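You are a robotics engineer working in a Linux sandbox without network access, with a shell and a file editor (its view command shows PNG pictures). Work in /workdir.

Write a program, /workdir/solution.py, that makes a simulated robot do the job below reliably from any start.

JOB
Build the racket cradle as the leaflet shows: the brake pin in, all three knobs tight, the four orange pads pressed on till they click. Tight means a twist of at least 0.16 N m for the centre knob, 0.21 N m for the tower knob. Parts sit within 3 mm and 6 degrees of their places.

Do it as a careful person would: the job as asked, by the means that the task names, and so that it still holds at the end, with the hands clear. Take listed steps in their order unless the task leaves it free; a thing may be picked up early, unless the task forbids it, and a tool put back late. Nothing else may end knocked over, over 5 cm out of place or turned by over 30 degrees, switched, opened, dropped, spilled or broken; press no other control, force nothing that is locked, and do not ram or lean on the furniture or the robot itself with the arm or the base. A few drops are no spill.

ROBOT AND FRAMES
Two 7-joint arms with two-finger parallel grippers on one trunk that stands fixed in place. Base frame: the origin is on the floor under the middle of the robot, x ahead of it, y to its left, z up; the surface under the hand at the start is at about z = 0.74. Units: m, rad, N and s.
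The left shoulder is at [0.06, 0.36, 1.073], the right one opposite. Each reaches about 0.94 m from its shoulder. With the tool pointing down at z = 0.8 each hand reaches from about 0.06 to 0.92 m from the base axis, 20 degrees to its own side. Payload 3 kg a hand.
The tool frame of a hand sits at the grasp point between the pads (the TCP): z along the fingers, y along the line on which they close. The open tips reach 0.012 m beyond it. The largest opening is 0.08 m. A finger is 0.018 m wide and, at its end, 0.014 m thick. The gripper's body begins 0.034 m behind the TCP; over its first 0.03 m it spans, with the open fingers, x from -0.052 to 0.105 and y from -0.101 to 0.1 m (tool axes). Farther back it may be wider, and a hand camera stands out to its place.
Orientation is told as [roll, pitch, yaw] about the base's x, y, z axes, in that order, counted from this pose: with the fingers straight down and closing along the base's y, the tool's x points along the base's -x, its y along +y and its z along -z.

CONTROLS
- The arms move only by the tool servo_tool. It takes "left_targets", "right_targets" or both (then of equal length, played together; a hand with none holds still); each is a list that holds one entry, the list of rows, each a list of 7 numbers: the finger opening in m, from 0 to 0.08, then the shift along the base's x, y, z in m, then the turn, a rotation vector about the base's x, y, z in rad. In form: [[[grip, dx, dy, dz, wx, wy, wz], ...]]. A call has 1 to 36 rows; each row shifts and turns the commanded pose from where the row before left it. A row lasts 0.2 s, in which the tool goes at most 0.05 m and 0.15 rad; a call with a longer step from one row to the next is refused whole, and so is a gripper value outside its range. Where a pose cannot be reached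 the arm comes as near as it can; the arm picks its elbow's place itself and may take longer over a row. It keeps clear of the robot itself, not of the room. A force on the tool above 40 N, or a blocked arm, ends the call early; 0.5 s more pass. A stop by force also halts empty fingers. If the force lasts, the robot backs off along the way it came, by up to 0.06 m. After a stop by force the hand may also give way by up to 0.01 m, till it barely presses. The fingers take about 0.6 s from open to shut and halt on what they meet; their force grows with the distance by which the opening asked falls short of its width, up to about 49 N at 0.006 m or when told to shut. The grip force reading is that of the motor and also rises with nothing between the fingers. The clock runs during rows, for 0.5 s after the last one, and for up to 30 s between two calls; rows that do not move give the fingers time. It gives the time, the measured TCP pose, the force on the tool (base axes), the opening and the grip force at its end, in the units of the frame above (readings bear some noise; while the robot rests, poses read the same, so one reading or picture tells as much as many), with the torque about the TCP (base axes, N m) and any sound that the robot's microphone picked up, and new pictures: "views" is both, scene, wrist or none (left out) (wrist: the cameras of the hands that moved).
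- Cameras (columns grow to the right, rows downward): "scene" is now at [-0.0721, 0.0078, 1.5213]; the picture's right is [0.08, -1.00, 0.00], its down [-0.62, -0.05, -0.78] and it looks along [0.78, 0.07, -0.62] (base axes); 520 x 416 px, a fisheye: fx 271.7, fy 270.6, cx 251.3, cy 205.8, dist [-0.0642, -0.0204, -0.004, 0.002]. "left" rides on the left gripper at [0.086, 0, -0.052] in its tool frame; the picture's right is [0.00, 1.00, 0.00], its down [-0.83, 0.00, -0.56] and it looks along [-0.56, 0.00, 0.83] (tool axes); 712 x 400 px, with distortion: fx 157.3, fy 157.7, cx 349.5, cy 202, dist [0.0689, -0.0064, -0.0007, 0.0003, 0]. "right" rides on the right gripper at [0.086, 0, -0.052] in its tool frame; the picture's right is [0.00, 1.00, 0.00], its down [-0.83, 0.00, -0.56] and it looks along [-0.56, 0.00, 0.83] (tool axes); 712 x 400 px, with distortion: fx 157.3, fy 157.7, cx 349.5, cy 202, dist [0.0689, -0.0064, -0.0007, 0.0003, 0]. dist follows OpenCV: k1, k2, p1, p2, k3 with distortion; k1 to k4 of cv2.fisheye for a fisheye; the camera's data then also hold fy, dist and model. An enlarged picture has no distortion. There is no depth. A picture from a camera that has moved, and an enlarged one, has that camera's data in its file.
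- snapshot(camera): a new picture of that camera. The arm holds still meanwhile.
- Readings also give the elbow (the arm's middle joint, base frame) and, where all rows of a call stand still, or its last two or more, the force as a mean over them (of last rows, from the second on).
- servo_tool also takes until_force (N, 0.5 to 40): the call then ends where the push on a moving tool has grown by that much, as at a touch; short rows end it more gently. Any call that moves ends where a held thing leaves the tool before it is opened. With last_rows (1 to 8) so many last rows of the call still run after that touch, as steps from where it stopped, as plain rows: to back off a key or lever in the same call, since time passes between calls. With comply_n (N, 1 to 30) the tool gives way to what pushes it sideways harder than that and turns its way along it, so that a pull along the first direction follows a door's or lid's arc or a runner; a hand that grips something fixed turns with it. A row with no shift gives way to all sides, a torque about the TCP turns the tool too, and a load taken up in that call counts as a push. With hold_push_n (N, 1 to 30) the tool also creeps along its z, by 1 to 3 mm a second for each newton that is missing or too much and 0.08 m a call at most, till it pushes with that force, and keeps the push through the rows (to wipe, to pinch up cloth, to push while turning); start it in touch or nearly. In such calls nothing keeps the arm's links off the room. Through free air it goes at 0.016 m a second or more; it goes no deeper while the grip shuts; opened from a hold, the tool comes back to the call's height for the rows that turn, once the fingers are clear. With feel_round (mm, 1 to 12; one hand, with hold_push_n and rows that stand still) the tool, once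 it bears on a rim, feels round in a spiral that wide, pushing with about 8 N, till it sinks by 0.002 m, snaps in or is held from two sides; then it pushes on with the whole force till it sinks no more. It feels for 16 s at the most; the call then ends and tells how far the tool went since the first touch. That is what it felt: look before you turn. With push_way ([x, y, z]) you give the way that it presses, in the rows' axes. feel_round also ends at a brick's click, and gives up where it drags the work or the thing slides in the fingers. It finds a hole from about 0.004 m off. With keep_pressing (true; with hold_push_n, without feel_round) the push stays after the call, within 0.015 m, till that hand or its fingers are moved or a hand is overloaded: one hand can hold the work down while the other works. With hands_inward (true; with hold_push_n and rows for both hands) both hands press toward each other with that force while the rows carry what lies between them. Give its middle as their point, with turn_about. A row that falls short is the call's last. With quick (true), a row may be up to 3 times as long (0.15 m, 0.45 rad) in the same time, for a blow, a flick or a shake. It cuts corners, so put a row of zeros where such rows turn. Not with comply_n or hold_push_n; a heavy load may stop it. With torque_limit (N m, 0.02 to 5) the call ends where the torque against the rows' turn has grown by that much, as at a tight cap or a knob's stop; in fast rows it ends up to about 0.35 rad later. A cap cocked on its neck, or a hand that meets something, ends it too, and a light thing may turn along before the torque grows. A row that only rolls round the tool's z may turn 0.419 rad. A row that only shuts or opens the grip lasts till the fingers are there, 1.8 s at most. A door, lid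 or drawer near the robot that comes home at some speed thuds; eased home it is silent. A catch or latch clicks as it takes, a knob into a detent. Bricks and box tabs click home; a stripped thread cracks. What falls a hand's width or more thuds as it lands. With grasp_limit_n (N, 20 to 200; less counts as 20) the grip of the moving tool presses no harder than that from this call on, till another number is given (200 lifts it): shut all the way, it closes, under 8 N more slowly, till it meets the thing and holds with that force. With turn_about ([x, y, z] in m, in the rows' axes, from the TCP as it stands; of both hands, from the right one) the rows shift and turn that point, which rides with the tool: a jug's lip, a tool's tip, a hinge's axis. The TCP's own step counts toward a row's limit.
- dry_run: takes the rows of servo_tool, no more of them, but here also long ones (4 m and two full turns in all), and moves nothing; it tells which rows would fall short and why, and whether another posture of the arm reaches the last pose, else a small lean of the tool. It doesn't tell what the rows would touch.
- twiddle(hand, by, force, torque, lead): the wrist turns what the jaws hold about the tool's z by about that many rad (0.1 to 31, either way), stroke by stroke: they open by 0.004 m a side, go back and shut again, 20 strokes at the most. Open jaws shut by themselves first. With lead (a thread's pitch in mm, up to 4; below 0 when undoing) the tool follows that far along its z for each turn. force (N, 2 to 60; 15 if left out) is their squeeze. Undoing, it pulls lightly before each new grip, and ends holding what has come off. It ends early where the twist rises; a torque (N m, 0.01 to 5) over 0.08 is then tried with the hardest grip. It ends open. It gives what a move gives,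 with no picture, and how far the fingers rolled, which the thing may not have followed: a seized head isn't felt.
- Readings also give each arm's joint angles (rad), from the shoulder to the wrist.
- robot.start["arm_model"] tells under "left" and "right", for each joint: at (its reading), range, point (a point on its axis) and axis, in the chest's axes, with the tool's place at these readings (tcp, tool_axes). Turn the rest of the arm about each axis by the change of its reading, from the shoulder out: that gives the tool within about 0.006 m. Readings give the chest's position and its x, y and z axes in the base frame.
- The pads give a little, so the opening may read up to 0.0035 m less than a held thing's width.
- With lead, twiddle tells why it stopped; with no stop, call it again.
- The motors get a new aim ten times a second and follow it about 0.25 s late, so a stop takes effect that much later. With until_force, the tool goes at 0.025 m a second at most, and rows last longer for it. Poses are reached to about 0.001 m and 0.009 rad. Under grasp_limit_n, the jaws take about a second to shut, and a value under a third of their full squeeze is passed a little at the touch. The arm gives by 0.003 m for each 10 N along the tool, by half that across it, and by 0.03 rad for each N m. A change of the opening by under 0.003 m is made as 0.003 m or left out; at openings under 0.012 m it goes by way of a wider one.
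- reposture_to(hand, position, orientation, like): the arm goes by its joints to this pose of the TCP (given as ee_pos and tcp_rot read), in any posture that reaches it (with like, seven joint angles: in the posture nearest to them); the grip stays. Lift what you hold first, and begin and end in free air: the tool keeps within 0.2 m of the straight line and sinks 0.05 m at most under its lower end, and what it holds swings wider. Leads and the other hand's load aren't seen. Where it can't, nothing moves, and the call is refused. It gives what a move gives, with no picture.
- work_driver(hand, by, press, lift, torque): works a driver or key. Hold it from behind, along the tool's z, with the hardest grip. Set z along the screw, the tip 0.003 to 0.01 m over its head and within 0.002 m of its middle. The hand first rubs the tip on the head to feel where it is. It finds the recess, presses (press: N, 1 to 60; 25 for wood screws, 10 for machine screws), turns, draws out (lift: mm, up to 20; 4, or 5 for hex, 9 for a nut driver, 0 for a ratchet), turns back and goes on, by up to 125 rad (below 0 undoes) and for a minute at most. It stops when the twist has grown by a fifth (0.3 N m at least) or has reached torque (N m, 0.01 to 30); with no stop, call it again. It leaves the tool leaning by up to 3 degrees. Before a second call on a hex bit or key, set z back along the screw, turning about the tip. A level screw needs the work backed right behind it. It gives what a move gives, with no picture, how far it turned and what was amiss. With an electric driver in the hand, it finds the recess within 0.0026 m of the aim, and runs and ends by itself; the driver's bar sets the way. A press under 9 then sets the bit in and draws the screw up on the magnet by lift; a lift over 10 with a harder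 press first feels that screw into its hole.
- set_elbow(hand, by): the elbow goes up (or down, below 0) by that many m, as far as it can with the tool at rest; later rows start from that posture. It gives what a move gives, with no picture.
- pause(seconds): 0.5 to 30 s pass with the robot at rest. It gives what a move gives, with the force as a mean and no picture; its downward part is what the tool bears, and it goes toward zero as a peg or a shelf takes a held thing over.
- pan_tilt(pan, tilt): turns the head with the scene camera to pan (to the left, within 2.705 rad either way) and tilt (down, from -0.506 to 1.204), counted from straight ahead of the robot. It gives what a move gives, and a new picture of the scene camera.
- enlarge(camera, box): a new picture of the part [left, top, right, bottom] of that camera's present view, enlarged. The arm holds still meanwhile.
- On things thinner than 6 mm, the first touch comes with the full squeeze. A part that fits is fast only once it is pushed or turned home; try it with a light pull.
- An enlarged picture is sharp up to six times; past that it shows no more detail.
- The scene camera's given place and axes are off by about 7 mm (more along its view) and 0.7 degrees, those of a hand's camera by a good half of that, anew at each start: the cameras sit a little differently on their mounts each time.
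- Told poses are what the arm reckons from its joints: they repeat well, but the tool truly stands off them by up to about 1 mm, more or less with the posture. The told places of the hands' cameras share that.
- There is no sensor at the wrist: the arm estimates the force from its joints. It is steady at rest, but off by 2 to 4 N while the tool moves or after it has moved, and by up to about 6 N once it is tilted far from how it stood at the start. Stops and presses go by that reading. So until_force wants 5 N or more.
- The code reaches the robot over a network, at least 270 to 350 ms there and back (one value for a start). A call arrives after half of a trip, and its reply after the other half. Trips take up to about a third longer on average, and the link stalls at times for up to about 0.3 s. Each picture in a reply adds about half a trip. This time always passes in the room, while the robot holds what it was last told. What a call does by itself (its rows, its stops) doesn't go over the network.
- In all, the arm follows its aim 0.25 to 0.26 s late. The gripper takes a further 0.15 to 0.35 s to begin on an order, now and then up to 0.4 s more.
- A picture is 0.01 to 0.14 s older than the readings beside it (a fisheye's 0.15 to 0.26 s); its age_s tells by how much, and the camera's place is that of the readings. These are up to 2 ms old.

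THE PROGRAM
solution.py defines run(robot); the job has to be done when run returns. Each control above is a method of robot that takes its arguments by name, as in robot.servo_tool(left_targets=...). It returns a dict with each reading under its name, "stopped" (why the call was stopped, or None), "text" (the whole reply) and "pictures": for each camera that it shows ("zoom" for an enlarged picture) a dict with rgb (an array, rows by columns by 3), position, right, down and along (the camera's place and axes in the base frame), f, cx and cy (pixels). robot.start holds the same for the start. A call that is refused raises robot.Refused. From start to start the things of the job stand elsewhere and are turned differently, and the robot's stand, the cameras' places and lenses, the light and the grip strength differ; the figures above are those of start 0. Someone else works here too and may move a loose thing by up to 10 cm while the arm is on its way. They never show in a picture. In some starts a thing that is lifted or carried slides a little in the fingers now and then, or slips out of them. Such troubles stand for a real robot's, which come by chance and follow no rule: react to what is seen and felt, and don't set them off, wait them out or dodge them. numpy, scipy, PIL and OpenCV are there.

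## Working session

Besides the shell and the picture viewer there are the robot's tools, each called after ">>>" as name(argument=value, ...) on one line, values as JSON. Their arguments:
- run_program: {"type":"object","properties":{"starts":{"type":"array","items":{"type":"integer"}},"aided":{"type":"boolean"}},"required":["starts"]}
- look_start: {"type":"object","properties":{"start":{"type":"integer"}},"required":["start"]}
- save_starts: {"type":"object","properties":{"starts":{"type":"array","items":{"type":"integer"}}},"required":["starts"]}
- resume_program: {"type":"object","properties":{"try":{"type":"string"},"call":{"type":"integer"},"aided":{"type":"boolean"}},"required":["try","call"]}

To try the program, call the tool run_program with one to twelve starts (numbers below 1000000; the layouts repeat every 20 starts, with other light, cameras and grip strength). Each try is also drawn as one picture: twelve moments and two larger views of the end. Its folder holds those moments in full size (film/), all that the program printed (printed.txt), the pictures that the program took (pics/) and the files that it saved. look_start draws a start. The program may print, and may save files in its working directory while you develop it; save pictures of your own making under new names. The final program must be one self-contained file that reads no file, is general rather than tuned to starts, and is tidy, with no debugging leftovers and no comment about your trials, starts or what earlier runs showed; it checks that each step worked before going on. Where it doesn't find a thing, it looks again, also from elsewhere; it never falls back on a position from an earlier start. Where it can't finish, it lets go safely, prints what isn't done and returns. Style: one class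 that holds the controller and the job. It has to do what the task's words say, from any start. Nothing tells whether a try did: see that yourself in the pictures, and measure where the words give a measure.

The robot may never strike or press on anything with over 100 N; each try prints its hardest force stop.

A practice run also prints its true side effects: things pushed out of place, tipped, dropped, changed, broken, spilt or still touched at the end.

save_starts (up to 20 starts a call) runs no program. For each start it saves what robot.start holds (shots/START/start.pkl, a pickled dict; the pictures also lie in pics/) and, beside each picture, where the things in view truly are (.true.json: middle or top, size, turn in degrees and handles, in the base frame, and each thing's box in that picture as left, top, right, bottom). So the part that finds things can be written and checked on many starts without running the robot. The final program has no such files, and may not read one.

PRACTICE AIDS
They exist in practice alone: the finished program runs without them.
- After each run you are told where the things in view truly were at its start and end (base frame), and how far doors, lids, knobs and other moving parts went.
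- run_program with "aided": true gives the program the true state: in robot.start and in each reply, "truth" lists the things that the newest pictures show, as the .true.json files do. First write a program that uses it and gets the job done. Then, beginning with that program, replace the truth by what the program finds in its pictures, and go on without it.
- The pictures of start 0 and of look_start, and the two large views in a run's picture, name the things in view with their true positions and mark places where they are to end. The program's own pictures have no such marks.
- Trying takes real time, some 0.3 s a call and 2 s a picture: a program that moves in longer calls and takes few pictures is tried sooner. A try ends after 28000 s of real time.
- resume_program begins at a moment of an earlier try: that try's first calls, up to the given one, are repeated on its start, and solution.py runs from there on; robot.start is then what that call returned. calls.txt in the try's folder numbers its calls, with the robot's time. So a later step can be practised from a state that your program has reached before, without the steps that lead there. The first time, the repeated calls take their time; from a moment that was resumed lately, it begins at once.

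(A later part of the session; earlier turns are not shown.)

```bash
cd /workdir; sed -n 1,520p src/f_job.py
```

```text
# ---------------------------------------------------------------------------------- the controller

HOMES = {'left': frame((330, 445, 1120), tool_axes(-QUARTER_TURN)), 'right': frame((300, -580, 1120), FINGERS_DOWN)}
SURE, PLAIN = 0.4, 0.62  # How well a picture must bear out a part to count at all, and to be beyond doubt.
LONGEST_STRETCH = 714.0
LAMP = np.array([-488.0, -181.0])  # The lamp's pole, from the table's near left corner.
REACH = {'tower knob': (365, 770), 'pad': (365, 820)}  # How near to a shoulder and how far from it these can be fastened.
TIGHT = 0.4
STROKE = 2.0
PITCH = 1.0


class CradleBuilder:
    """Holds what is known of the table, moves the arms and builds the cradle.

    A step that goes wrong raises RuntimeError; it is then tried afresh from a new look.
    """

    def __init__(self, robot):
        self.robot = robot
        self.readings = dict(robot.start)
        self.things = []
        self.bounds = np.array([(150, -900), (FAR, 900)])
        self.left, self.right = self.hands = [self.new_hand(name) for name in HOMES]
        self.busy = None
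        self.base = None
        self.cradle = []
        self.last_seen = {kind: [] for kind in PARTS}
        self.blanks = {kind: [] for kind in PARTS}
        self.clicks = 0
        self.doubts = []

    def new_hand(self, name):
        start = self.robot.start
        hand = Record(name=name, chain=arm_chain(start['arm_model'][name], start), opening=80.0, held=None, grasp=None,
                      held_width=0.0, bias=np.zeros(3), source=None, room=80.0, mount=np.eye(4), tint=TABLE_TINT,
                      home=HOMES[name], barred=[])
        picture = start['pictures'][name]
        axes = Rotation.from_matrix(np.transpose([picture['right'], picture['down'], picture['along']])).as_matrix()
        hand.camera = inverse(self.tool(hand)) @ frame(np.array(picture['position']) * 1000, axes)
        hand.lens = Record(f=picture['f'], axis=np.array([picture['cx'], picture['cy']]), bend=picture['dist'][:2],
                           size=np.array(picture['rgb'].shape[1::-1]))
        return hand

    # Readings and plain moves

    def call(self, control, **arguments):
        reply = getattr(self.robot, control)(**arguments)
        self.readings.update(reply)
        self.clicks += any(sound in str(reply.get('heard')) for sound in ('snap', 'click'))
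        return reply

    def tool(self, hand):
        axes = Rotation.from_euler('xyz', self.readings[f'{hand.name}_tcp_rot']).as_matrix() @ FINGERS_DOWN
        return frame(np.array(self.readings[f'{hand.name}_ee_pos']) * 1000, axes)

    def joints(self, hand):
        return np.array(self.readings[f'{hand.name}_joint angles'])

    def width(self, hand):
        return self.readings[f'{hand.name}_gripper_width'] * 1000

    def play(self, hand, poses, **options):
        """Moves the tool through the poses, one to a row, and returns the last reply."""
        poses = [self.tool(hand), *poses]
        rows = [np.r_[hand.opening / 1000, (b - a)[:3, 3] / 1000, rotvec(b[:3, :3] @ a[:3, :3].T)].tolist()
                for a, b in zip(poses, poses[1:])]
        for first in range(0, len(rows), 36):
            reply = self.call('servo_tool', **{f'{hand.name}_targets': [rows[first:first + 36]]}, **options)
            self.check_hold(hand, reply)
            if reply['stopped']:
                break
        return reply

    def move(self, hand, goal, step=20.0):
        """Moves straight through free air, unless the hand is as good as there."""
        miss = goal - self.tool(hand)
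        if norm(miss[:3, 3]) > 2.5 or np.abs(miss[:3, :3]).max() > 0.02:
            self.arrive(hand, goal, self.play(hand, poses_between(self.tool(hand), goal, step)))

    def swing_to(self, hand, goal, joints):
        """Goes to the goal by the joints, and ends with the elbow up; tells whether the robot agreed to."""
        angles = Rotation.from_matrix(goal[:3, :3] @ FINGERS_DOWN).as_euler('xyz')
        try:
            reply = self.call('reposture_to', hand=hand.name, position=(goal[:3, 3] / 1000).tolist(),
                              orientation=angles.tolist(), like=joints.tolist())
        except self.robot.Refused:
            return False
        self.check_hold(hand, reply)
        self.arrive(hand, goal, reply)
        return True

    def arrive(self, hand, goal, reply):
        if reply['stopped'] or norm((goal - self.tool(hand))[:3, 3]) > 15:
            hand.barred.append(goal)
            raise RuntimeError(f'the {hand.name} arm stopped: {reply["stopped"] or "it fell short"}')

    def feel_down(self, hand, goal, force=7.0, step=4.0):
        """Moves toward the goal until something is met, and tells how far above it the tool stopped."""
        self.play(hand, poses_between(self.tool(hand), goal, step=step), until_force=force)
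        return self.tool(hand)[2, 3] - goal[2, 3]

    def lift(self, hand, by):
        if stopped := self.play(hand, poses_between(self.tool(hand), shifted(self.tool(hand), by * UP), step=12))['stopped']:
            raise RuntimeError(f'the {hand.name} arm stopped: {stopped}')

    def draw_up(self, hand, by):
        """Lifts the held part gently; tells whether it came free."""
        poses = poses_between(self.tool(hand), shifted(self.tool(hand), by * UP), step=3)
        return not self.play(hand, poses, until_force=14)['stopped']

    def jaws(self, hand, opening, **options):
        hand.opening = float(opening)
        self.play(hand, [self.tool(hand)], **options)

    def check_hold(self, hand, reply):
        """If the part has left the fingers, notes where it has to be looked for."""
        if hand.held and (self.width(hand) < hand.held_width - 6 or 'left the tool' in (reply['stopped'] or '')):
            part, hand.held = hand.held, None
            self.last_seen[part.kind].append(self.tool(hand)[:3, 3])
            self.jaws(hand, hand.room)
            raise RuntimeError(f'the {part.kind} slipped out of the fingers')

    # Ways through the room

    def ground(self, margin, heights=None):
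        """The heights that a hand has to stay above."""
        return widened(height_map(self.things) if heights is None else heights, margin)

    def has_room(self, hand, posture, ground):
        """Tells whether the arm keeps off the table's things, the wall, the lamp, both shoulders and the other hand's home."""
        links = link_points(posture)
        points = np.vstack([links, apply(posture.tool, HAND_CORNERS)])
        (x, y, z), corner = points.T, self.bounds.diagonal()
        taken = (y > corner[1] - 20) | (norm(points[:, :2] - corner - LAMP) < 60)
        for other in self.hands:
            taken |= (norm((points - other.chain.points[1])[:, :2]) < (105 if other is hand else 140)) & (z < 1150)
        taken |= (z > 1085) & ((x < self.right.home[0, 3] + 150) & (y < -450) if hand is self.left
                               else (x < self.left.home[0, 3] + 120) & (y > 365))
        return not taken.any() and overlap(ground, links) < 3

    def reaches(self, hand, tool, ground):
        """Tells whether the arm has room for a pose, and has not already failed to get to one like it."""
        posture = not any(alike(tool, pose) for pose in hand.barred) and elbow_up(hand.chain, tool)
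        return bool(posture) and self.has_room(hand, posture, ground)

    def outline_points(self, hand):
        if hand.held:
            return np.vstack([hand_points(self.width(hand)), apply(hand.grasp, hand.held.shape.skin)])
        return hand_points(self.width(hand), hand.opening)

    def legs(self, hand, stops, ground):
        """The postures from stop to stop, or None.

        The first and the last leg are straight; those between go by the joints where the elbow would drift outward.
        """
        legs, joints = [], self.joints(hand)
        for index, (start, stop) in enumerate(zip([self.tool(hand), *stops], stops)):
            postures = follow(hand.chain, joints, poses_between(start, stop, 50, 0.25))
            clear = postures and (index == 0 or all(self.has_room(hand, posture, ground) for posture in postures))
            by_joints = 0 < index < len(stops) - 1 and not (clear and abs(postures[-1].joints[2]) < 0.35)
            if by_joints:
                end = elbow_up(hand.chain, stop, 0.08)
                count = end and int(np.abs(end.joints - joints).max() / 0.04) + 2
                postures = end and [posture_of(hand.chain, between) for between in np.linspace(joints, end.joints, count)]
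                clear = end and all(self.has_room(hand, posture, ground) for posture in postures[count // 4::3])
            if not clear:
                return None
            joints = postures[-1].joints
            legs.append(Record(stop=stop, postures=postures, by_joints=by_joints))
        return legs

    def route(self, hand, goal):
        """The lowest way to the goal, or None: up, then across and round in some order, then down."""
        a, b, points, ground = self.tool(hand), goal, self.outline_points(hand), self.ground(10)
        middle = (a[:3, 3] + b[:3, 3]) / 4 + np.r_[hand.chain.points[1, :2] + (450, 0), min(a[2, 3], b[2, 3])] / 2
        ways = [[a, b], [a, frame(b[:3, 3], a[:3, :3]), b], [a, frame(a[:3, 3], b[:3, :3]), b],
                [a, frame(middle, a[:3, :3]), frame(middle, b[:3, :3]), b], [a, frame(middle, FINGERS_DOWN), b]]
        levels = [8 + max(pose[2, 3] + overlap(ground, apply(pose, points)) for p, q in zip([a, *way], way)
                          for pose in poses_between(p, q, 12, 0.1)) for way in ways]
        for extra, index in itertools.product((0, 70), np.argsort(levels + 25 * np.arange(len(ways)))):
            level = levels[index] + extra
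            for _ in range(4):
                legs = self.legs(hand, [raised(stop, level) for stop in ways[index]] + [goal], ground)
                if not legs:
                    break
                lack = max([overlap(ground, apply(posture.tool, points)) + 8
                            for leg in legs if leg.by_joints for posture in leg.postures], default=0)
                if lack < 1:
                    return legs
                level = max(level, min(a[2, 3], b[2, 3])) + lack + 4
        return None

    def travel(self, hand, goal):
        """Takes the hand, and what it holds, over everything on the table to the goal."""
        if self.busy not in (None, hand):
            self.park(self.busy)
        self.busy = hand
        for leg in self.route(hand, goal) or [None]:
            if leg and not leg.by_joints:
                self.move(hand, leg.stop, 25 if leg.stop is goal or hand.held else 48)
            elif not (leg and (self.swing_to(hand, leg.stop, leg.postures[-1].joints) or self.lead_along(hand, leg))):
                hand.barred.append(goal)
                raise RuntimeError(f'the {hand.name} arm finds no way')
        if not hand.held and abs(self.width(hand) - hand.opening) > 2.5:
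            self.jaws(hand, hand.opening)

    def lead_along(self, hand, leg):
        """Leads the tool in rows along a leg that was meant for the joints; tells whether the arm had room for that."""
        stops, ground = [self.tool(hand)] + [posture.tool for posture in leg.postures[::-3][::-1]], self.ground(10)
        poses = [pose for a, b in zip(stops, stops[1:]) for pose in poses_between(a, b, 25)]
        postures = follow(hand.chain, self.joints(hand), poses)
        if not (postures and all(self.has_room(hand, posture, ground) for posture in postures[len(postures) // 4:])):
            return False
        self.arrive(hand, leg.stop, self.play(hand, poses))
        return True

    def park(self, hand):
        """Takes a hand out of the other's way: to its home, or a little ahead of it where the elbow has no room there."""
        homes, ground = [shifted(HOMES[hand.name], ahead * X) for ahead in (0, 35, 70)], self.ground(10)
        self.busy, hand.home = hand, next((home for home in homes if self.reaches(hand, home, ground)), homes[0])
        self.travel(hand, hand.home)
        self.busy = None

    # Looking

    def picture(self, hand, point=None, radius=None):
        """An enlarged picture of the ball around a point, or of all that the hand's camera sees, once the arm is at rest."""
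        self.check_hold(hand, self.call('pause', seconds=0.5))
        lens, tool = hand.lens, self.tool(hand)
        middle, half = lens.size / 2, lens.size / 2
        if point is not None:
            local = apply(inverse(tool @ hand.camera @ hand.mount), point + radius * np.r_[np.eye(3)[:2], -np.eye(3)[:2],
                                                                                           [0.5 * UP, -0.5 * UP]])
            flat = np.clip(local[:, :2] / np.maximum(local[:, 2:], 5), -2, 2)
            square = np.minimum(norm(flat) ** 2, 5)[:, None]
            pixels = flat * (1 + lens.bend[0] * square + lens.bend[1] * square ** 2) * lens.f + lens.axis
            pixels = np.clip(pixels, 0, lens.size)
            half = half * np.clip((np.ptp(pixels, axis=0) / lens.size).max(), 1 / 6, 1)
            middle = np.clip((pixels.min(0) + pixels.max(0)) / 2, half, lens.size - half)
        corners = [round(float(edge)) for edge in (*(middle - half), *(middle + half))]
        view = view_of(self.call('enlarge', camera=hand.name, box=corners)['pictures']['zoom'], tool @ hand.camera, hand.mount)
        view.masks = colour_masks(view, hand.tint)
        view.screens = [Record(kind='hand', shape=hand_shape(self.width(hand)), pose=tool)]
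        if hand.held:
            hand.held.pose = tool @ hand.grasp
            view.screens.append(hand.held)
        return view

    def look(self, hand, point, offset, radius):
        """Takes a picture of the ball around a point; with the other hand if this one is empty and can't get there."""
        for viewer in [hand] if hand.held else sorted(self.hands, key=lambda other: other is not hand):
            tool = self.viewpoint(viewer, point, offset, radius)
            if tool is not None:
                self.travel(viewer, tool)
                return self.picture(viewer, point, radius)
        raise RuntimeError(f'the {hand.name} hand finds no place to look from')

    def viewpoint(self, hand, point, offset, radius):
        """The tool's pose that brings its camera as near to the offset from a point as the arm allows, or None."""
        ground, points, now = self.ground(10), self.outline_points(hand), self.tool(hand)
        inward = unit((hand.chain.points[1] + (400, 0, 0) - point) * (1, 1, 0))
        yaws = np.r_[np.arctan2(-now[1, 0], -now[0, 0]), np.arange(-12, 12) * np.pi / 12]
        options = []
        for yaw, tilt, back in itertools.product(yaws, (0, 0.3, -0.3), (0, 50, 110, 180, 260)):
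            axes, eye = tool_axes(yaw, tilt), point + offset + back * inward
            tool = frame(eye - axes @ hand.camera[:3, 3], axes)
            across, down, along = (point - eye) @ axes @ hand.camera[:3, :3]
< truncated line 269 >
            if abs(across) < along and down < 0.15 * along and stretch(hand.chain, tool) < LONGEST_STRETCH:
                turn = np.arccos(np.clip((np.trace(now[:3, :3].T @ axes) - 1) / 2, -1, 1))
                cost = 0.3 * turn + 2 * abs(tilt) + back / 50 + 8 * max(0, -0.9 - high) + self.effort(hand, tool)
                options.append((cost, tool))
        best = (np.inf, None)
        for cost, tool in sorted(options, key=lambda option: option[0])[:150]:
            rise = max(0, 12 + overlap(ground, apply(tool, points))) if cost < best[0] else BLOCKED
            if rise < 250 and cost + rise / 60 < best[0] and self.reaches(hand, shifted(tool, rise * UP), ground):
                best = (cost + rise / 60, shifted(tool, rise * UP))
        return best[1]

    def hand_near(self, point):
        return min(self.hands, key=lambda hand: norm((point - hand.chain.points[1])[:2]) - 120 * (hand is self.busy))

    def of(self, kind):
        return [thing for thing in self.things if thing.kind == kind]

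    def loose(self, kind=None):
        return [thing for thing in self.things if thing.kind in PARTS and not thing.carrier and kind in (None, thing.kind)]

    def sure(self, kind):
        return [part for part in self.loose(kind) if part.score >= SURE]

    def without(self, *gone):
        return [thing for thing in self.things if not any(thing is other for other in gone)]

    def notice(self, view, wanted=PARTS):
        """Follows the loose parts that the view shows, and looks for those that are not where they were."""
        for thing in self.loose():
            others = self.without(thing)
            if shown_share(view, thing, others) > 0.75:
                trials = [copied(thing), copied(thing)]
                slide(view, trials[1], 10, others)
                for trial in trials:
                    refine([view], trial, [4, 4, 0.4, 0.003, 0.003, 0.1], reaches_for(view, trial, 2.5), others)
                best = max(trials, key=lambda trial: rate([view], trial, others))
                thing.score, thing.pose = best.score, best.pose if best.score > SURE else thing.pose
        for least, kind in itertools.product((PLAIN, SURE), PARTS):
            if self.missing(kind) and (kind in wanted or least > SURE):
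                known = self.without(*(thing for thing in self.loose() if thing.score < SURE))
                found = list(filter(self.credible, detect(view, kind, known, self.bounds + [[-20], [20]], least)))
                for shelf in known if wanted == [kind] and least == SURE else []:
                    if shelf.kind in ('bar', 'arm') and shelf.carrier and not found:
                        found = list(filter(self.credible, detect_on(shelf, view, kind, known)))
                self.things += found
                ranked = sorted(self.loose(kind), key=lambda thing: thing.score)
                for thing in ranked[:max(0, len(self.of(kind)) - SHAPES[kind].count)]:
                    self.forget(thing)

    def missing(self, kind):
        return SHAPES[kind].count - len(self.of(kind)) + sum(thing.score < SURE for thing in self.loose(kind))

    def credible(self, find):
        """A faint find is not believed off the table, or where a close look has shown nothing of its kind."""
        spot = centre(find)
        on_table = (spot[:2] > self.bounds[0]).all() and (spot[:2] < self.bounds[1]).all()
        return find.score > PLAIN or on_table and all(norm(spot - blank) > 30 for blank in self.blanks[find.kind])

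    def forget(self, part):
        self.things = self.without(part)
        self.last_seen[part.kind].append(centre(part))

    def overlook(self, point, offset=(-70, 0, 390), wanted=PARTS):
        view = self.look(self.hand_near(point), np.r_[point[:2], TABLE + 10], np.array(offset), 215)
        self.notice(view, wanted)
        return view

    def search(self, kind):
        """Looks for the missing parts of a kind where they were last seen and on the trays; if none shows, everywhere."""
        likely, trays = [], [centre(tray) for tray in self.things if tray.kind in TRAYS]
        for place in [centre(part) for part in self.loose(kind) if part.score < SURE] + self.last_seen[kind][:-5:-1] + trays:
            likely += [place] if all(norm((place - other)[:2]) > 70 for other in likely) else []
        (near, right), (_, left) = self.bounds
        grid = [np.array([x, y, TABLE]) for x in np.arange(near + 100, 950, 190) for y in np.linspace(right + 130, left - 150, 6)]
        grid.sort(key=lambda place: min(norm(place - other) for other in likely))
        offsets = [(-70, 0, 340), (0, 110, 260), (0, -110, 260)]
        for index, (offset, place) in enumerate(itertools.product(offsets, likely + grid)):
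            if not self.missing(kind) or index >= len(likely) and self.sure(kind):
                return
            with contextlib.suppress(RuntimeError):
                self.overlook(place, offset, [kind])
        if not self.sure(kind):
            raise LookupError(f'no {kind} is to be seen on the table')

    def inspect(self, hand, part):
        """Measures a loose part in two close views; returns it, or the one of its kind that now lies there, or None."""
        kind, radius, point = part.kind, part.shape.radius, centre(part)
        height = max(150, 1.3 * radius + 40) * UP
        lying = 0.8 < lean(part.pose) < 2.4
        side = 75 * unit(part.pose[:3, 2] * (1, 1, 0)) if lying else 45 * unit(self.tool(hand)[:3, 1] * (1, 1, 0))
        views = [self.look(hand, point, height + side, radius + 60)]
        self.notice(views[0], [kind])
        others = self.without(part, *(thing for thing in self.loose(kind) if norm(centre(thing) - point) < 20))
        slide(views[0], part, 10, others)
        views.append(self.look(hand, point, height - side, radius + 60))
        around = point[:2] + [[-radius - 15], [radius + 15]]
        rivals = [part] + [rival for view in views for rival in detect(view, kind, others, around, 0.25)]
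        best = max(rivals, key=lambda rival: settle(views, rival, others))
        if best.score < 0.3:
            self.things = others
            self.forget(part)
            self.blanks[kind].append(point)
            self.notice(views[1], [kind])
            return None
        if kind == 'pad':
            find_hole_end(views, best)
            settle(views, best, others, 1.5)
        best.pose, best.score = grounded(best, others), max(best.score, SURE + 0.05)
        self.things = others + [best]
        return best

    def survey(self):
        """Finds the table, what stands on it and the parts, and calibrates both cameras."""
        self.things, views = [], []
        for hand, place in ((self.right, (400, -300, 1110)), (self.left, (400, 200, 1110))):
            self.travel(hand, frame(place, FINGERS_DOWN))
            views.append(self.picture(hand))
            self.take_tint(hand, views[-1], np.array([(450, -450), (950, 450)]))
        self.base = self.find_fixture('base', views, self.bounds)
        self.cradle = [self.base]
        self.bounds, middle = table_bounds(views, self.base), centre(self.base)
        trays = [self.find_fixture(kind, views, np.where(keep, self.bounds, middle[1]))
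                 for kind, keep in zip(TRAYS, ([[1, 0], [1, 1]], [[1, 1], [1, 0]]))]
        self.find_rear()
        for hand, tray in zip(self.hands, trays):
            self.calibrate(hand, tray)
        self.find_rear()

    def take_tint(self, hand, view, bounds):
        hand.tint = table_tint(view, bounds, self.things)
        view.masks = colour_masks(view, hand.tint)

    def find_rear(self):
        """Finds the bar and the leaflet behind the base; if the leaflet doesn't show, all room behind the bar is shunned."""
        middle, others, bars, leaflets = centre(self.base), self.without(*self.of('bar'), *self.of('leaflet')), [], []
        bounds = np.array([(middle[0] + 130, self.bounds[0, 1]), self.bounds[1]])
        for hand, side in ((self.left, 0), (self.right, -60), (self.left, 160), (self.right, -220)):
            view = self.look(hand, middle + (150, 0, -30), np.array([-150, side, 400]), 330)
            bars = detect(view, 'bar', others, self.bounds, SURE)[:1] or bars
            leaflets += find_leaflet(view, others + bars, bounds) if bars else []
            if any(leaflet.score > 0.88 for leaflet in leaflets):
                break
        behind = thing_of('leaflet', frame(bars[0].pose[:3, 3] + 85 * X if bars else self.base.pose[:3, 3] + 280 * X))
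        self.things = others + bars + [max(leaflets + [behind], key=lambda leaflet: leaflet.score)]

    def find_fixture(self, kind, views, bounds):
        """Takes the best match in the views; while there is none, looks from further places."""
        views = list(views)
        for place in [(560, 100, 1110), (560, -250, 1110), (560, 380, 1110), None]:
            found = [thing for view in views for thing in detect(view, kind, self.without(*self.of(kind)), bounds, 0.35)]
            if found:
                self.things.append(max(found, key=lambda thing: thing.score))
                return self.things[-1]
            if place:
                hand = self.hand_near(np.array(place))
                self.travel(hand, frame(place, FINGERS_DOWN))
                views = [self.picture(hand)]
        raise LookupError(f'the {kind} is not to be seen')

    def calibrate(self, hand, tray):
        """Finds how the camera sits on the hand from the parts on a tray, seen with the hand turned several ways."""
        wanted = [kind for kind in PARTS if (kind in ('arm', 'support')) == (hand is self.left) and kind != 'bar']
        first = self.look(hand, centre(tray), np.array([-70, 0, 390]), 215)
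        self.take_tint(hand, first, self.bounds)
        settle([first], tray, self.things, 10)
        self.notice(first, wanted)
        marks = [thing for thing in self.loose() if thing.kind in wanted and thing.score > 0.5 and lean(thing.pose) < 0.1]
        for mark in marks:
            mark.pose = resting(mark.shape, rot(0, 0, heading(mark.pose)), centre(mark), self.things)
        middle, ground, views = np.r_[min(centre(tray)[0], 720), centre(tray)[1], TABLE], self.ground(10), [first]
        for x, y, yaw in ((-60, 0, -1.7), (-25, -45, 0), (85, 45, 0), (0, 0, 1.7), (-70, 0, 1.9)):
            pose = frame(middle + (x, y, 160), tool_axes(yaw))
            if self.reaches(hand, pose, ground):
                self.travel(hand, pose)
                views.append(self.picture(hand, middle, 135))
        sightings = [sighting(view, mark, self.things) for view in views for mark in marks]
        hand.mount = fit_mount([seen for seen in sightings if seen], marks, hand.mount)
        first.pose = first.told @ hand.mount
        settle([first], tray, self.things, 8)
        self.notice(first, wanted)

    # Planning

    def plan(self, part, seats, slack, others=None, grips=None):
        """The cheapest way for one hand to take the part to one of the seats, or None.

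        The hand may let go up to slack mm above the seat where it has no room further down.
        """
        heights = height_map(self.without(part) if others is None else others)
        grips = grips_of(part, HOLDS[part.kind], heights) if grips is None else grips
        if not grips:
            return None
        takes = np.array([grip.tool for grip in grips])
        puts = seats[None] @ (inverse(part.pose) @ takes)[:, None]
        turns = np.arccos(np.clip(((seats * part.pose)[:, :3, :3].sum((1, 2)) - 1) / 2, -1, 1))
        awkward = (np.array([[grip.cost] for grip in grips]) + 0.1 * turns + 0.6 * slant(puts) ** 2
                   + 2 * np.maximum(-puts[..., 2, 0] - 0.3, 0))
        costs = np.array([awkward + self.effort(hand, puts) + self.effort(hand, takes)[:, None] + 0.2 * (hand is not self.busy)
                          for hand in self.hands])
        grounds = [self.ground(margin, heights) for margin in (5, 2)]
        known = {}

        def room(side, tool, grip, least):
            """How far the hand must stay above the pose, and what that costs; None if it can't get there."""
            key = side, grip.opening, grip.width, least, (np.round(tool, 2) + 0).tobytes()
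            if key not in known:
                points = apply(tool, hand_points(grip.opening, grip.width))
                rises = [max(0, 1.2 + overlap(ground, points)) for ground in grounds]
                cost, rise = min((0.6 * index + 0.08 * rise + BLOCKED * (rise > least), rise) for index, rise in enumerate(rises))
                fits = cost < BLOCKED and all(self.reaches(self.hands[side], shifted(tool, up * UP), grounds[0])
                                              for up in (rise, 70))
                known[key] = (cost, rise) if fits else None
            return known[key]

        best = None
        for index in np.argsort(costs, axis=None)[:4000]:
            side, which, seat = np.unravel_index(index, costs.shape)
            cost, grip = costs[side, which, seat], grips[which]
            if cost > (best.cost - 0.05 if best else BLOCKED) or len(known) > 500:
                break
            end = room(side, puts[which, seat], grip, slack)
            if end and (not best or cost + end[0] < best.cost) and room(side, grip.tool, grip, 2):
                best = Record(cost=cost + end[0], hand=self.hands[side], grip=grip, seat=seats[seat], early=end[1])
        return best

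    @staticmethod
    def effort(hand, tools):
        """A cost for poses far out or with the camera turned away from the shoulder; huge where out of reach."""
        reach = stretch(hand.chain, tools)
        facing = (unit((hand.chain.points[1] - tools[..., :3, 3])[..., :2]) * unit(tools[..., :2, 0])).sum(-1)
        barred = (reach > LONGEST_STRETCH) | (slant(tools) > 1.65)
        return np.maximum(reach - 660, 0) / 60 + 0.15 * np.arccos(np.clip(facing, -1, 1)) + 2 * BLOCKED * barred

    def in_reach(self, grips):
        ground = self.ground(5)
        return [grip for grip in grips if any(self.effort(hand, grip.tool) < BLOCKED and self.reaches(hand, grip.tool, ground)
                                              for hand in self.hands)]

    def free_places(self, part, axes, shunned=None):
        """Poses with these axes in which the part lies level and clear, on a tray or between the two.

        Those come first that are near the part, roomy, within both arms' reach and out of the cradle's way.
        """
        others = self.without(part)
        heights = height_map(others)
        high, low = widened(heights, 12), -widened(-heights, 6)
        left, right = (centre(self.of(kind)[0]) for kind in TRAYS)
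        spots = np.stack(np.meshgrid(np.arange(self.bounds[0, 0] + 50, 860, 20), np.arange(right[1] - 80, left[1] + 81, 20),
                                     TABLE), -1).reshape(-1, 3)
        x, y, _ = spots.T
        spots = spots[((x < left[0] + 150) | (y < left[1] - 150)) & ((x < right[0] + 150) | (y > right[1] + 150))]
```

```bash
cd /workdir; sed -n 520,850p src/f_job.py
```

```text
        spots = spots[((x < left[0] + 150) | (y < left[1] - 150)) & ((x < right[0] + 150) | (y > right[1] + 150))]
        reach = np.array([norm((spots - hand.chain.points[1])[:, :2]) for hand in self.hands])
        outside = (np.abs(apply(inverse(self.base.pose), spots)[:, :2]) - (260, 170)).max(1)
        crowding = sum(np.clip(under(widened(heights, room), spots) - TABLE - 12, 0, 50) for room in (40, 70, 100))
        costs = (norm(spots - centre(part)) + 3 * np.maximum(reach.max(0) - 740, 0) + 5 * np.maximum(340 - reach.min(0), 0)
                 + 2 * crowding + (1 if shunned is None else 6) * np.maximum(-outside, 0))
        footprint, chosen = (part.shape.skin - part.shape.middle) @ axes.T, []
        for spot in spots[np.argsort(costs)]:
            points = spot + footprint
            if (all(norm((spot - centre(other))[:2]) > 60 for other in chosen) and points[:, 0].min() > self.bounds[0, 0] + 30
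                    and under(high, points).max() < min(under(low, points).min() + 1, TABLE + 10)
                    and (shunned is None or norm(spot - shunned) > 120 + part.shape.radius)):
                chosen.append(copied(part, pose=resting(part.shape, axes, spot, others)))
                if len(chosen) == 8:
                    break
        return [other.pose for other in chosen]

    def stopover(self, part, onward, shunned=None):
        """A plan that puts the part down on the table, or None; onward gives the cost of going on from there."""
        shape, others = part.shape, self.without(part)
        grips = self.in_reach(grips_of(part, all_holds(part.kind), height_map(others)))
        roll = rot(0, 0, np.arctan2(*part.pose[2, :2]) if is_round(part.kind) and 0.25 < lean(part.pose) < 2.9 else 0)
        turns, found = likenesses(part.kind)[:, :3, :3], []
        rests = [(rest, period) for rest, period in shape.rests if part.kind != 'pin' or abs(rest[2, 2]) < 0.01]
        for rest, period in rests if grips else []:
            ranks = [enumerate(self.free_places(part, rot(0, 0, yaw) @ rest, shunned))
                     for yaw in np.arange(0, max(period, 0.1), np.pi / 6)]
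            for rank, place in sorted(itertools.chain(*ranks), key=lambda ranked: ranked[0]):
                there = copied(part, pose=place)
                for tips in [] if alike(place, part.pose) else ([(0, 0, 0)], 0.27 * np.r_[np.eye(3)[:2], -np.eye(3)[:2]]):
                    places = [resting(shape, place[:3, :3] @ rot(*tip) @ roll @ turn, centre(there), others)
                              for tip in tips for turn in turns]
                    plan = self.plan(part, np.array(places), 5, grips=grips)
                    if plan:
                        found += [(cost + plan.cost + 0.2 * rank + 0.3 * len(tips), plan)
                                  for cost in [onward(there)] if cost < BLOCKED]
                        break
                if len(found) > 5:
                    break
            if found:
                return min(found, key=lambda option: option[0])[1]
        return None

    def cost_of(self, part, seats, others):
        plan = self.plan(part, seats, FITS[part.kind].slack, others)
        return plan.cost if plan else BLOCKED

    def foreseen(self, count):
        """The cradle as it will stand after so many steps."""
        cradle = list(self.cradle)
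        for kind, carrier, seat in STEPS[len(cradle):count]:
            cradle.append(thing_of(kind, cradle[carrier].pose @ seat))
        return cradle

    def access(self, part):
        """The cost of taking a loose part past the fixtures and the cradle, as that will stand when the part is due."""
        cradle = self.foreseen(max(index for index, step in enumerate(STEPS) if step[0] == part.kind))
        return self.cost_of(part, part.pose[None], cradle + [thing for thing in self.things if thing.kind in FIXTURES])

    def hindrances(self, part):
        """The loose parts that leave the hand less room to take this one, the worst first."""
        def grips_without(*gone):
            return len(self.in_reach(grips_of(part, all_holds(part.kind), height_map(self.without(part, *gone)))))

        near = [thing for thing in self.loose() if thing is not part and thing.kind != 'bar'
                and norm(centre(thing) - centre(part)) < thing.shape.radius + part.shape.radius + 110]
        gains = [grips_without(thing) - grips_without(*(other for other in near if other is not thing)) for thing in near]
        least = grips_without() - grips_without(*near)
        return [near[index] for index in np.argsort(gains)[::-1] if gains[index] > least]

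    def haul(self, bar, seats):
        """A plan that slides the bar by a pair of its rods to where it can be taken by its middle, or None."""
        others, found = self.without(bar), []
        ground = self.ground(8, height_map(others))
        grips = grips_of(bar, ROD_HOLDS, height_map(others))
        for x, y, turn in itertools.product(range(-15, -136, -20), (0, 25, -25, 50, -50), (0, 0.12, -0.12, 0.25, -0.25)):
            place = shifted(turned(bar.pose, turn * UP, centre(bar)), (x, y, 0))
            if all(overlap(ground, apply(pose, bar.shape.skin)) < 1 for pose in poses_between(bar.pose, place, 10, 0.05)):
                plan = self.plan(bar, place[None], 1, grips=grips)
                onward = self.cost_of(copied(bar, pose=place), seats, others) if plan else BLOCKED
                if onward < BLOCKED:
                    found.append((0.5 * plan.cost + onward + np.hypot(x, y) / 150 + abs(turn), plan))
        return min(found, key=lambda option: option[0])[1] if found else None

    def base_shift(self):
        """A plan for the least slide of the base that brings the seats of knobs and pads within reach; None if they are."""
        base, heights = self.base, height_map(self.without(self.base))
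        late = [thing for thing in self.foreseen(len(STEPS)) if thing.kind in REACH]
        seats = apply(inverse(base.pose), np.array([thing.pose[:3, 3] for thing in late]))
        nearest, farthest = np.transpose([REACH[thing.kind] for thing in late])

        def excess(pose):
            spans = np.array([norm((apply(pose, seats) - hand.chain.points[1])[:, :2]) for hand in self.hands])
            return max(0, np.maximum(nearest - spans, spans - farthest).min(0).max())

        if excess(base.pose) < 12:
            return None
        ground, grips, options = self.ground(8, heights), grips_of(base, BOSS_HOLDS, heights), []
        for x, y, turn in itertools.product(range(-56, 57, 14), range(-42, 43, 14), np.linspace(-1.2, 1.2, 25)):
            place = shifted(turned(base.pose, turn * UP, centre(base)), (x, y, 0))
            if place[0, 3] > self.bounds[0, 0] + 90 and excess(place) < excess(base.pose) - 8:
                options.append((excess(place) / 8 + (np.hypot(x, y) / 45) ** 2 + (turn / 0.45) ** 2, place))
        for _, place in sorted(options, key=lambda option: option[0]):
            if all(overlap(ground, apply(pose, base.shape.skin)) < 1 for pose in poses_between(base.pose, place, 10, 0.08)):
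                if plan := self.plan(base, place[None], 1, grips=grips):
                    return plan
        return None

    def touches(self, part, ground):
        """The poses in which the shut fingertips of a hand can bear on the top of a part, the most upright first."""
        own, points, found = height_map([part]), hand_points(0), []
        spots = {tuple(apply(part.pose, point).round()) for point, _, _ in all_holds(part.kind)[:3]}
        for tilt, spot, yaw in itertools.product((0, 0.35, -0.35, 0.7, -0.7), sorted(spots), np.arange(24) * np.pi / 12):
            tool = frame(spot, tool_axes(yaw, tilt))
            tool = shifted(tool, overlap(own, apply(tool, points[points[:, 2] > 11])) * UP)
            if overlap(own, apply(tool, points)) < 0.5 and overlap(ground, apply(tool, points)) < -3:
                found += [(hand, tool) for hand in self.hands
                          if self.effort(hand, tool) < BLOCKED and self.reaches(hand, tool, ground)]
        return found

    def outlets(self, part):
        """The straight slides that are free and bring a part to where it can be gripped, the shortest first."""
        others, skin = self.without(part), apply(part.pose, part.shape.skin)
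        heights = height_map(others)
        low = height_map([thing for thing in others if apply(thing.pose, thing.shape.corners)[:, 2].min() < skin[:, 2].max()])
        for length, way in itertools.product((40, 70, 110, 150), np.c_[circle(1, count=16), np.zeros(16)]):
            spot = centre(part) + length * way
            there = copied(part, pose=resting(part.shape, part.pose[:3, :3], spot, others))
            if (np.abs(spot[:2] - self.bounds.mean(0)) < np.ptp(self.bounds, axis=0) / 2 - 50).all() and all(
                    overlap(low, skin + step * way) < 2.5 for step in range(10, length + 1, 10)):
                if len(self.in_reach(grips_of(there, all_holds(part.kind), widened(heights, 12)))) > 1:
                    yield length * way

    # Handling

    def grip(self, part, plan):
        """Grips the part as planned, after a last look at it from between the fingers."""
        hand, grip = plan.hand, plan.grip
        hand.opening = grip.opening
        clearance = 10 + overlap(self.ground(6), apply(grip.tool, hand_points(grip.opening)))
        self.travel(hand, shifted(grip.tool, max(55, clearance) * UP))
        view, others, seen = self.picture(hand, centre(part), part.shape.radius + 15), self.without(part), copied(part)
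        slide(view, seen, 6, others)
        refine([view], seen, [2, 2, 0.5, 0.001, 0.001, 0.001], reaches_for(view, seen, 1.5), others)
        found = agreement(view, seen, others) > 0.25
        if not found and shown_share(view, seen, others) > 0.3:
            part.score = 0.0
            raise RuntimeError(f'the {part.kind} has moved')
        correction = (centre(seen) - centre(part)) * (1, 1, 0) * found
        goal, part.pose = shifted(grip.tool, correction), shifted(part.pose, correction)
        if self.feel_down(hand, shifted(goal, 10 * UP), step=5) > 2.5 or self.feel_down(hand, goal, step=2.5) > 3:
            self.lift(hand, 50)
            raise RuntimeError(f'the fingers met something on their way to the {part.kind}')
        self.jaws(hand, 0, grasp_limit_n=20 if part.kind in SOFT else 200)
        if not -(8 if part.kind in SOFT else 5.5) < self.width(hand) - grip.width < 2.5:
            if self.width(hand) < 2 and part.kind in PARTS and not part.carrier:
                self.blanks[part.kind].append(centre(part))
                self.forget(part)
            self.jaws(hand, grip.opening)
            self.lift(hand, 50)
            raise RuntimeError(f'the fingers missed the {part.kind}')
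        grasp = inverse(self.tool(hand)) @ part.pose
        line = grasp[:3, :3] @ part.pose[:3, :3].T @ goal[:3, 1]
        grasp = turned(grasp, swing(line, Y), apply(grasp, grip.point))
        hand.grasp = shifted(grasp, -apply(grasp, grip.point)[1] * Y)
        hand.held, hand.held_width, hand.room = part, self.width(hand), grip.opening
        self.things, hand.source, hand.bias = others, part.pose, np.zeros(3)

    def take(self, part, plan):
        self.grip(part, plan)
        self.measure_grasp(plan.hand, (0.7, 0.7, 0.35))
        if not self.draw_up(plan.hand, 15):
            self.let_go(plan.hand)
            raise RuntimeError(f'the {part.kind} is caught')

    def drag(self, part, plan):
        """Slides an upright thing to its planned place, without lifting it."""
        hand, motion = plan.hand, plan.seat @ inverse(part.pose)
        self.grip(part, plan)
        hand.held, poses = None, poses_between(self.tool(hand), motion @ self.tool(hand), 4, 0.02)
        self.play(hand, [shifted(pose, UP) for pose in poses], until_force=30)
        pose = self.tool(hand) @ hand.grasp
        part.pose = frame(np.r_[pose[:2, 3], plan.seat[2, 3]], rot(0, 0, heading(pose)))
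        self.things.append(part)
        self.jaws(hand, hand.room)
        self.lift(hand, 45)

    def coax(self, part):
        """Slides a part that no grip can get at into the open, under the fingertips; tells whether there was a way to."""
        ground, points = self.ground(3, height_map(self.without(part))), hand_points(0)
        touches = self.touches(part, ground)
        for shift, (hand, tool) in itertools.product(self.outlets(part) if touches else [], touches):
            poses = poses_between(tool, shifted(tool, shift), 5)
            if all(overlap(ground, apply(pose, points)) < -3 for pose in poses) and self.reaches(hand, poses[-1], ground):
                hand.opening = 0
                self.travel(hand, shifted(tool, 20 * UP))
                self.feel_down(hand, shifted(tool, -4 * UP), force=6, step=1.5)
                start = shifted(self.tool(hand), -3 * UP)
                self.play(hand, [start, *poses_between(start, shifted(start, shift), 5)], until_force=25)
                self.lift(hand, 30)
                part.pose = resting(part.shape, part.pose[:3, :3], centre(part) + shift, self.without(part))
                self.overlook(centre(part), wanted=[part.kind])
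                return True
        return False

    def let_go(self, hand, away=45):
        """Opens the fingers and lifts them clear; the part is taken to stay where it was held."""
        part, hand.held = hand.held, None
        part.pose = self.tool(hand) @ hand.grasp
        self.things.append(part)
        self.jaws(hand, hand.room)
        self.lift(hand, away)
        return part

    def measure_grasp(self, hand, doubt=(0.3, 0.7, 4)):
        """Finds how the part sits in the fingers now; doubt tells how far it may have moved: level, between the pads, down.

        The picture is sure of the part's direction, but hardly of its distance: that follows mostly from the doubts.
        """
        part = hand.held
        view = self.picture(hand, apply(self.tool(hand) @ hand.grasp, part.shape.middle), min(part.shape.radius + 8, 110))
        view.screens, tool = view.screens[:1], self.tool(hand)
        pose = fit_held(view, copied(part, pose=tool @ shifted(hand.grasp, hand.bias)), tool, self.things)
        if pose is not None:
            seen, down = inverse(tool) @ pose, downward(tool[:3, 1]) @ tool[:3, :3]
            way = unit(apply(seen, part.shape.middle) - hand.camera[:3, 3])
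            axes = np.array([cross(Y, down), Y, down]) / np.array(doubt)[:, None]
            slope, miss = axes @ way, axes @ (seen @ inverse(hand.grasp))[:3, 3]
            hand.bias = way * np.clip((slope @ miss + 0.1 * way @ hand.bias) / (slope @ slope + 0.1), -5, 5)
            hand.grasp = shifted(seen, -hand.bias)

    def put_down(self, part, plan):
        """Takes the part to a place on the table."""
        hand = plan.hand
        self.take(part, plan)
        self.travel(hand, shifted(plan.seat @ inverse(hand.grasp), 30 * UP))
        self.measure_grasp(hand)
        self.set_down(hand, shifted(plan.seat, plan.early * UP))

    def set_down(self, hand, pose):
        goal = pose @ inverse(hand.grasp)
        floor = overlap(self.ground(2), apply(goal, hand_points(hand.room, hand.held_width)))
        self.feel_down(hand, shifted(goal, max(8, floor + 1) * UP), step=5)
        self.feel_down(hand, shifted(goal, max(-1, floor + 0.5) * UP), force=6, step=1.5)
        self.let_go(hand)

    def carry_along(self, thing, pose):
        """Gives a thing of the cradle a new pose, and moves all that sits on it."""
        for other in self.things:
            if other.carrier is thing:
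                self.carry_along(other, pose @ inverse(thing.pose) @ other.pose)
        thing.pose = pose

    def track(self, view, thing):
        """Measures a thing of the cradle anew, if the view bears it out; tries it turned further until the fit is plain.

        The bar rocks a little while one of its ends bears more than the other.
        """
        others, best, best_score = self.without(thing), None, 0.35
        play = {'base': (0.02, 2e-4, 2e-4), 'bar': (0.02, 2e-4, 0.01), 'arm': (0.1, 0.003, 0.003)}[thing.kind]
        spins = thing.kind == 'bar' and not any(pin.carrier for pin in self.of('pin'))
        pivot, axes = thing.pose[:3, 3], thing.pose[:3, :3]
        for index, turn in enumerate([0, 0, *np.outer(np.arange(1, 38 if spins else 4), (0.043, -0.043)).ravel()]):
            trial, doubt = copied(thing, pose=turned(thing.pose, turn * UP, pivot)), 5 if index else 2
            if index:
                slide(view, trial, 2 * doubt, others)
            refine([view], trial, [doubt, doubt, *play, doubt / 120], reaches_for(view, trial, 3), others, axes, pivot)
            score = agreement(view, trial, others) - 0.01 * min(index, 3)
            if score > best_score:
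                best, best_score = trial, score
            if index and best_score > 0.68:
                break
        if best:
            self.carry_along(thing, best.pose)
        return bool(best)

    def find_cradle(self):
        """Measures the base, its bar and its arms from above; if they have been moved, finds them again."""
        for offset in ((-40, 0, 260), (-70, 0, 390), (-50, 190, 300), (-50, -190, 300)):
            view = self.look(self.busy, centre(self.base), np.array(offset), 0.85 * offset[2])
            if not self.track(view, self.base):
                found = detect(view, 'base', self.loose(), self.bounds, 0.3)
                if not found:
                    continue
                self.carry_along(self.base, found[0].pose)
            for thing in self.of('bar') + self.of('arm'):
                if thing.carrier:
                    self.track(view, thing)
            return
        raise RuntimeError('the base is not to be seen')

    def askew(self, thing):
        """The angle by which the bar or an arm stands out of line with the base."""
        return (heading(thing.pose) - heading(self.base.pose) + QUARTER_TURN) % HALF_TURN - QUARTER_TURN

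    def insert(self, hand, carrier, seat):
        """Lowers the held part onto its rod or into its hole and lets go; the seat is given in the carrier's frame."""
        fit = FITS[hand.held.kind]

        def above(height):
            return carrier.pose @ frame(height * Z) @ seat @ inverse(hand.grasp)

        def height():
            return self.tool(hand)[2, 3] - above(0)[2, 3]

        for _ in range(4):
            self.aim_at(hand, carrier, apply(carrier.pose @ seat, np.zeros(3)) + fit.entry * UP, above(fit.entry + 25))
            self.travel(hand, above(fit.entry + 22))
            self.measure_grasp(hand)
            end = max(fit.short - 1, 1 + overlap(self.ground(2), apply(above(0), hand_points(hand.room, hand.held_width))))
            if end > fit.on or not self.reaches(hand, above(end), self.ground(2)):
                raise RuntimeError(f'the {hand.held.kind} has slid too far in the fingers')
            self.move(hand, above(fit.entry + 14), step=6)
            self.feel_down(hand, above(fit.entry + 5), step=3)
            if self.feel_down(hand, above(end), step=2) > 3:
                self.feel_down(hand, above(end), force=12, step=2)
            if height() > (fit.short + 3 if hand.held.kind in KNOBS else fit.on):
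                self.play(hand, [self.tool(hand)] * 2, hold_push_n=8, feel_round=4, push_way=[0, 0, -1])
                if max(fit.on, end + 3) < height() < fit.entry - 3:
                    self.feel_down(hand, shifted(self.tool(hand), (end - height()) * UP), force=10, step=2)
            on = height() < fit.on + 1 and norm((self.tool(hand) - above(0))[:2, 3]) < 6
            if on or not self.draw_up(hand, fit.entry + 12 - height()):
                part = self.let_go(hand, 20 if is_round(hand.held.kind) else 35)
                part.carrier, part.seat = carrier, seat
                return part
            if hand.held.kind == 'pin':
                self.find_cradle()
                if abs(self.askew(*self.of('bar'))) > 0.04:
                    raise RuntimeError('the bar has swung out of line')
        raise RuntimeError(f'the {hand.held.kind} does not go on')
```

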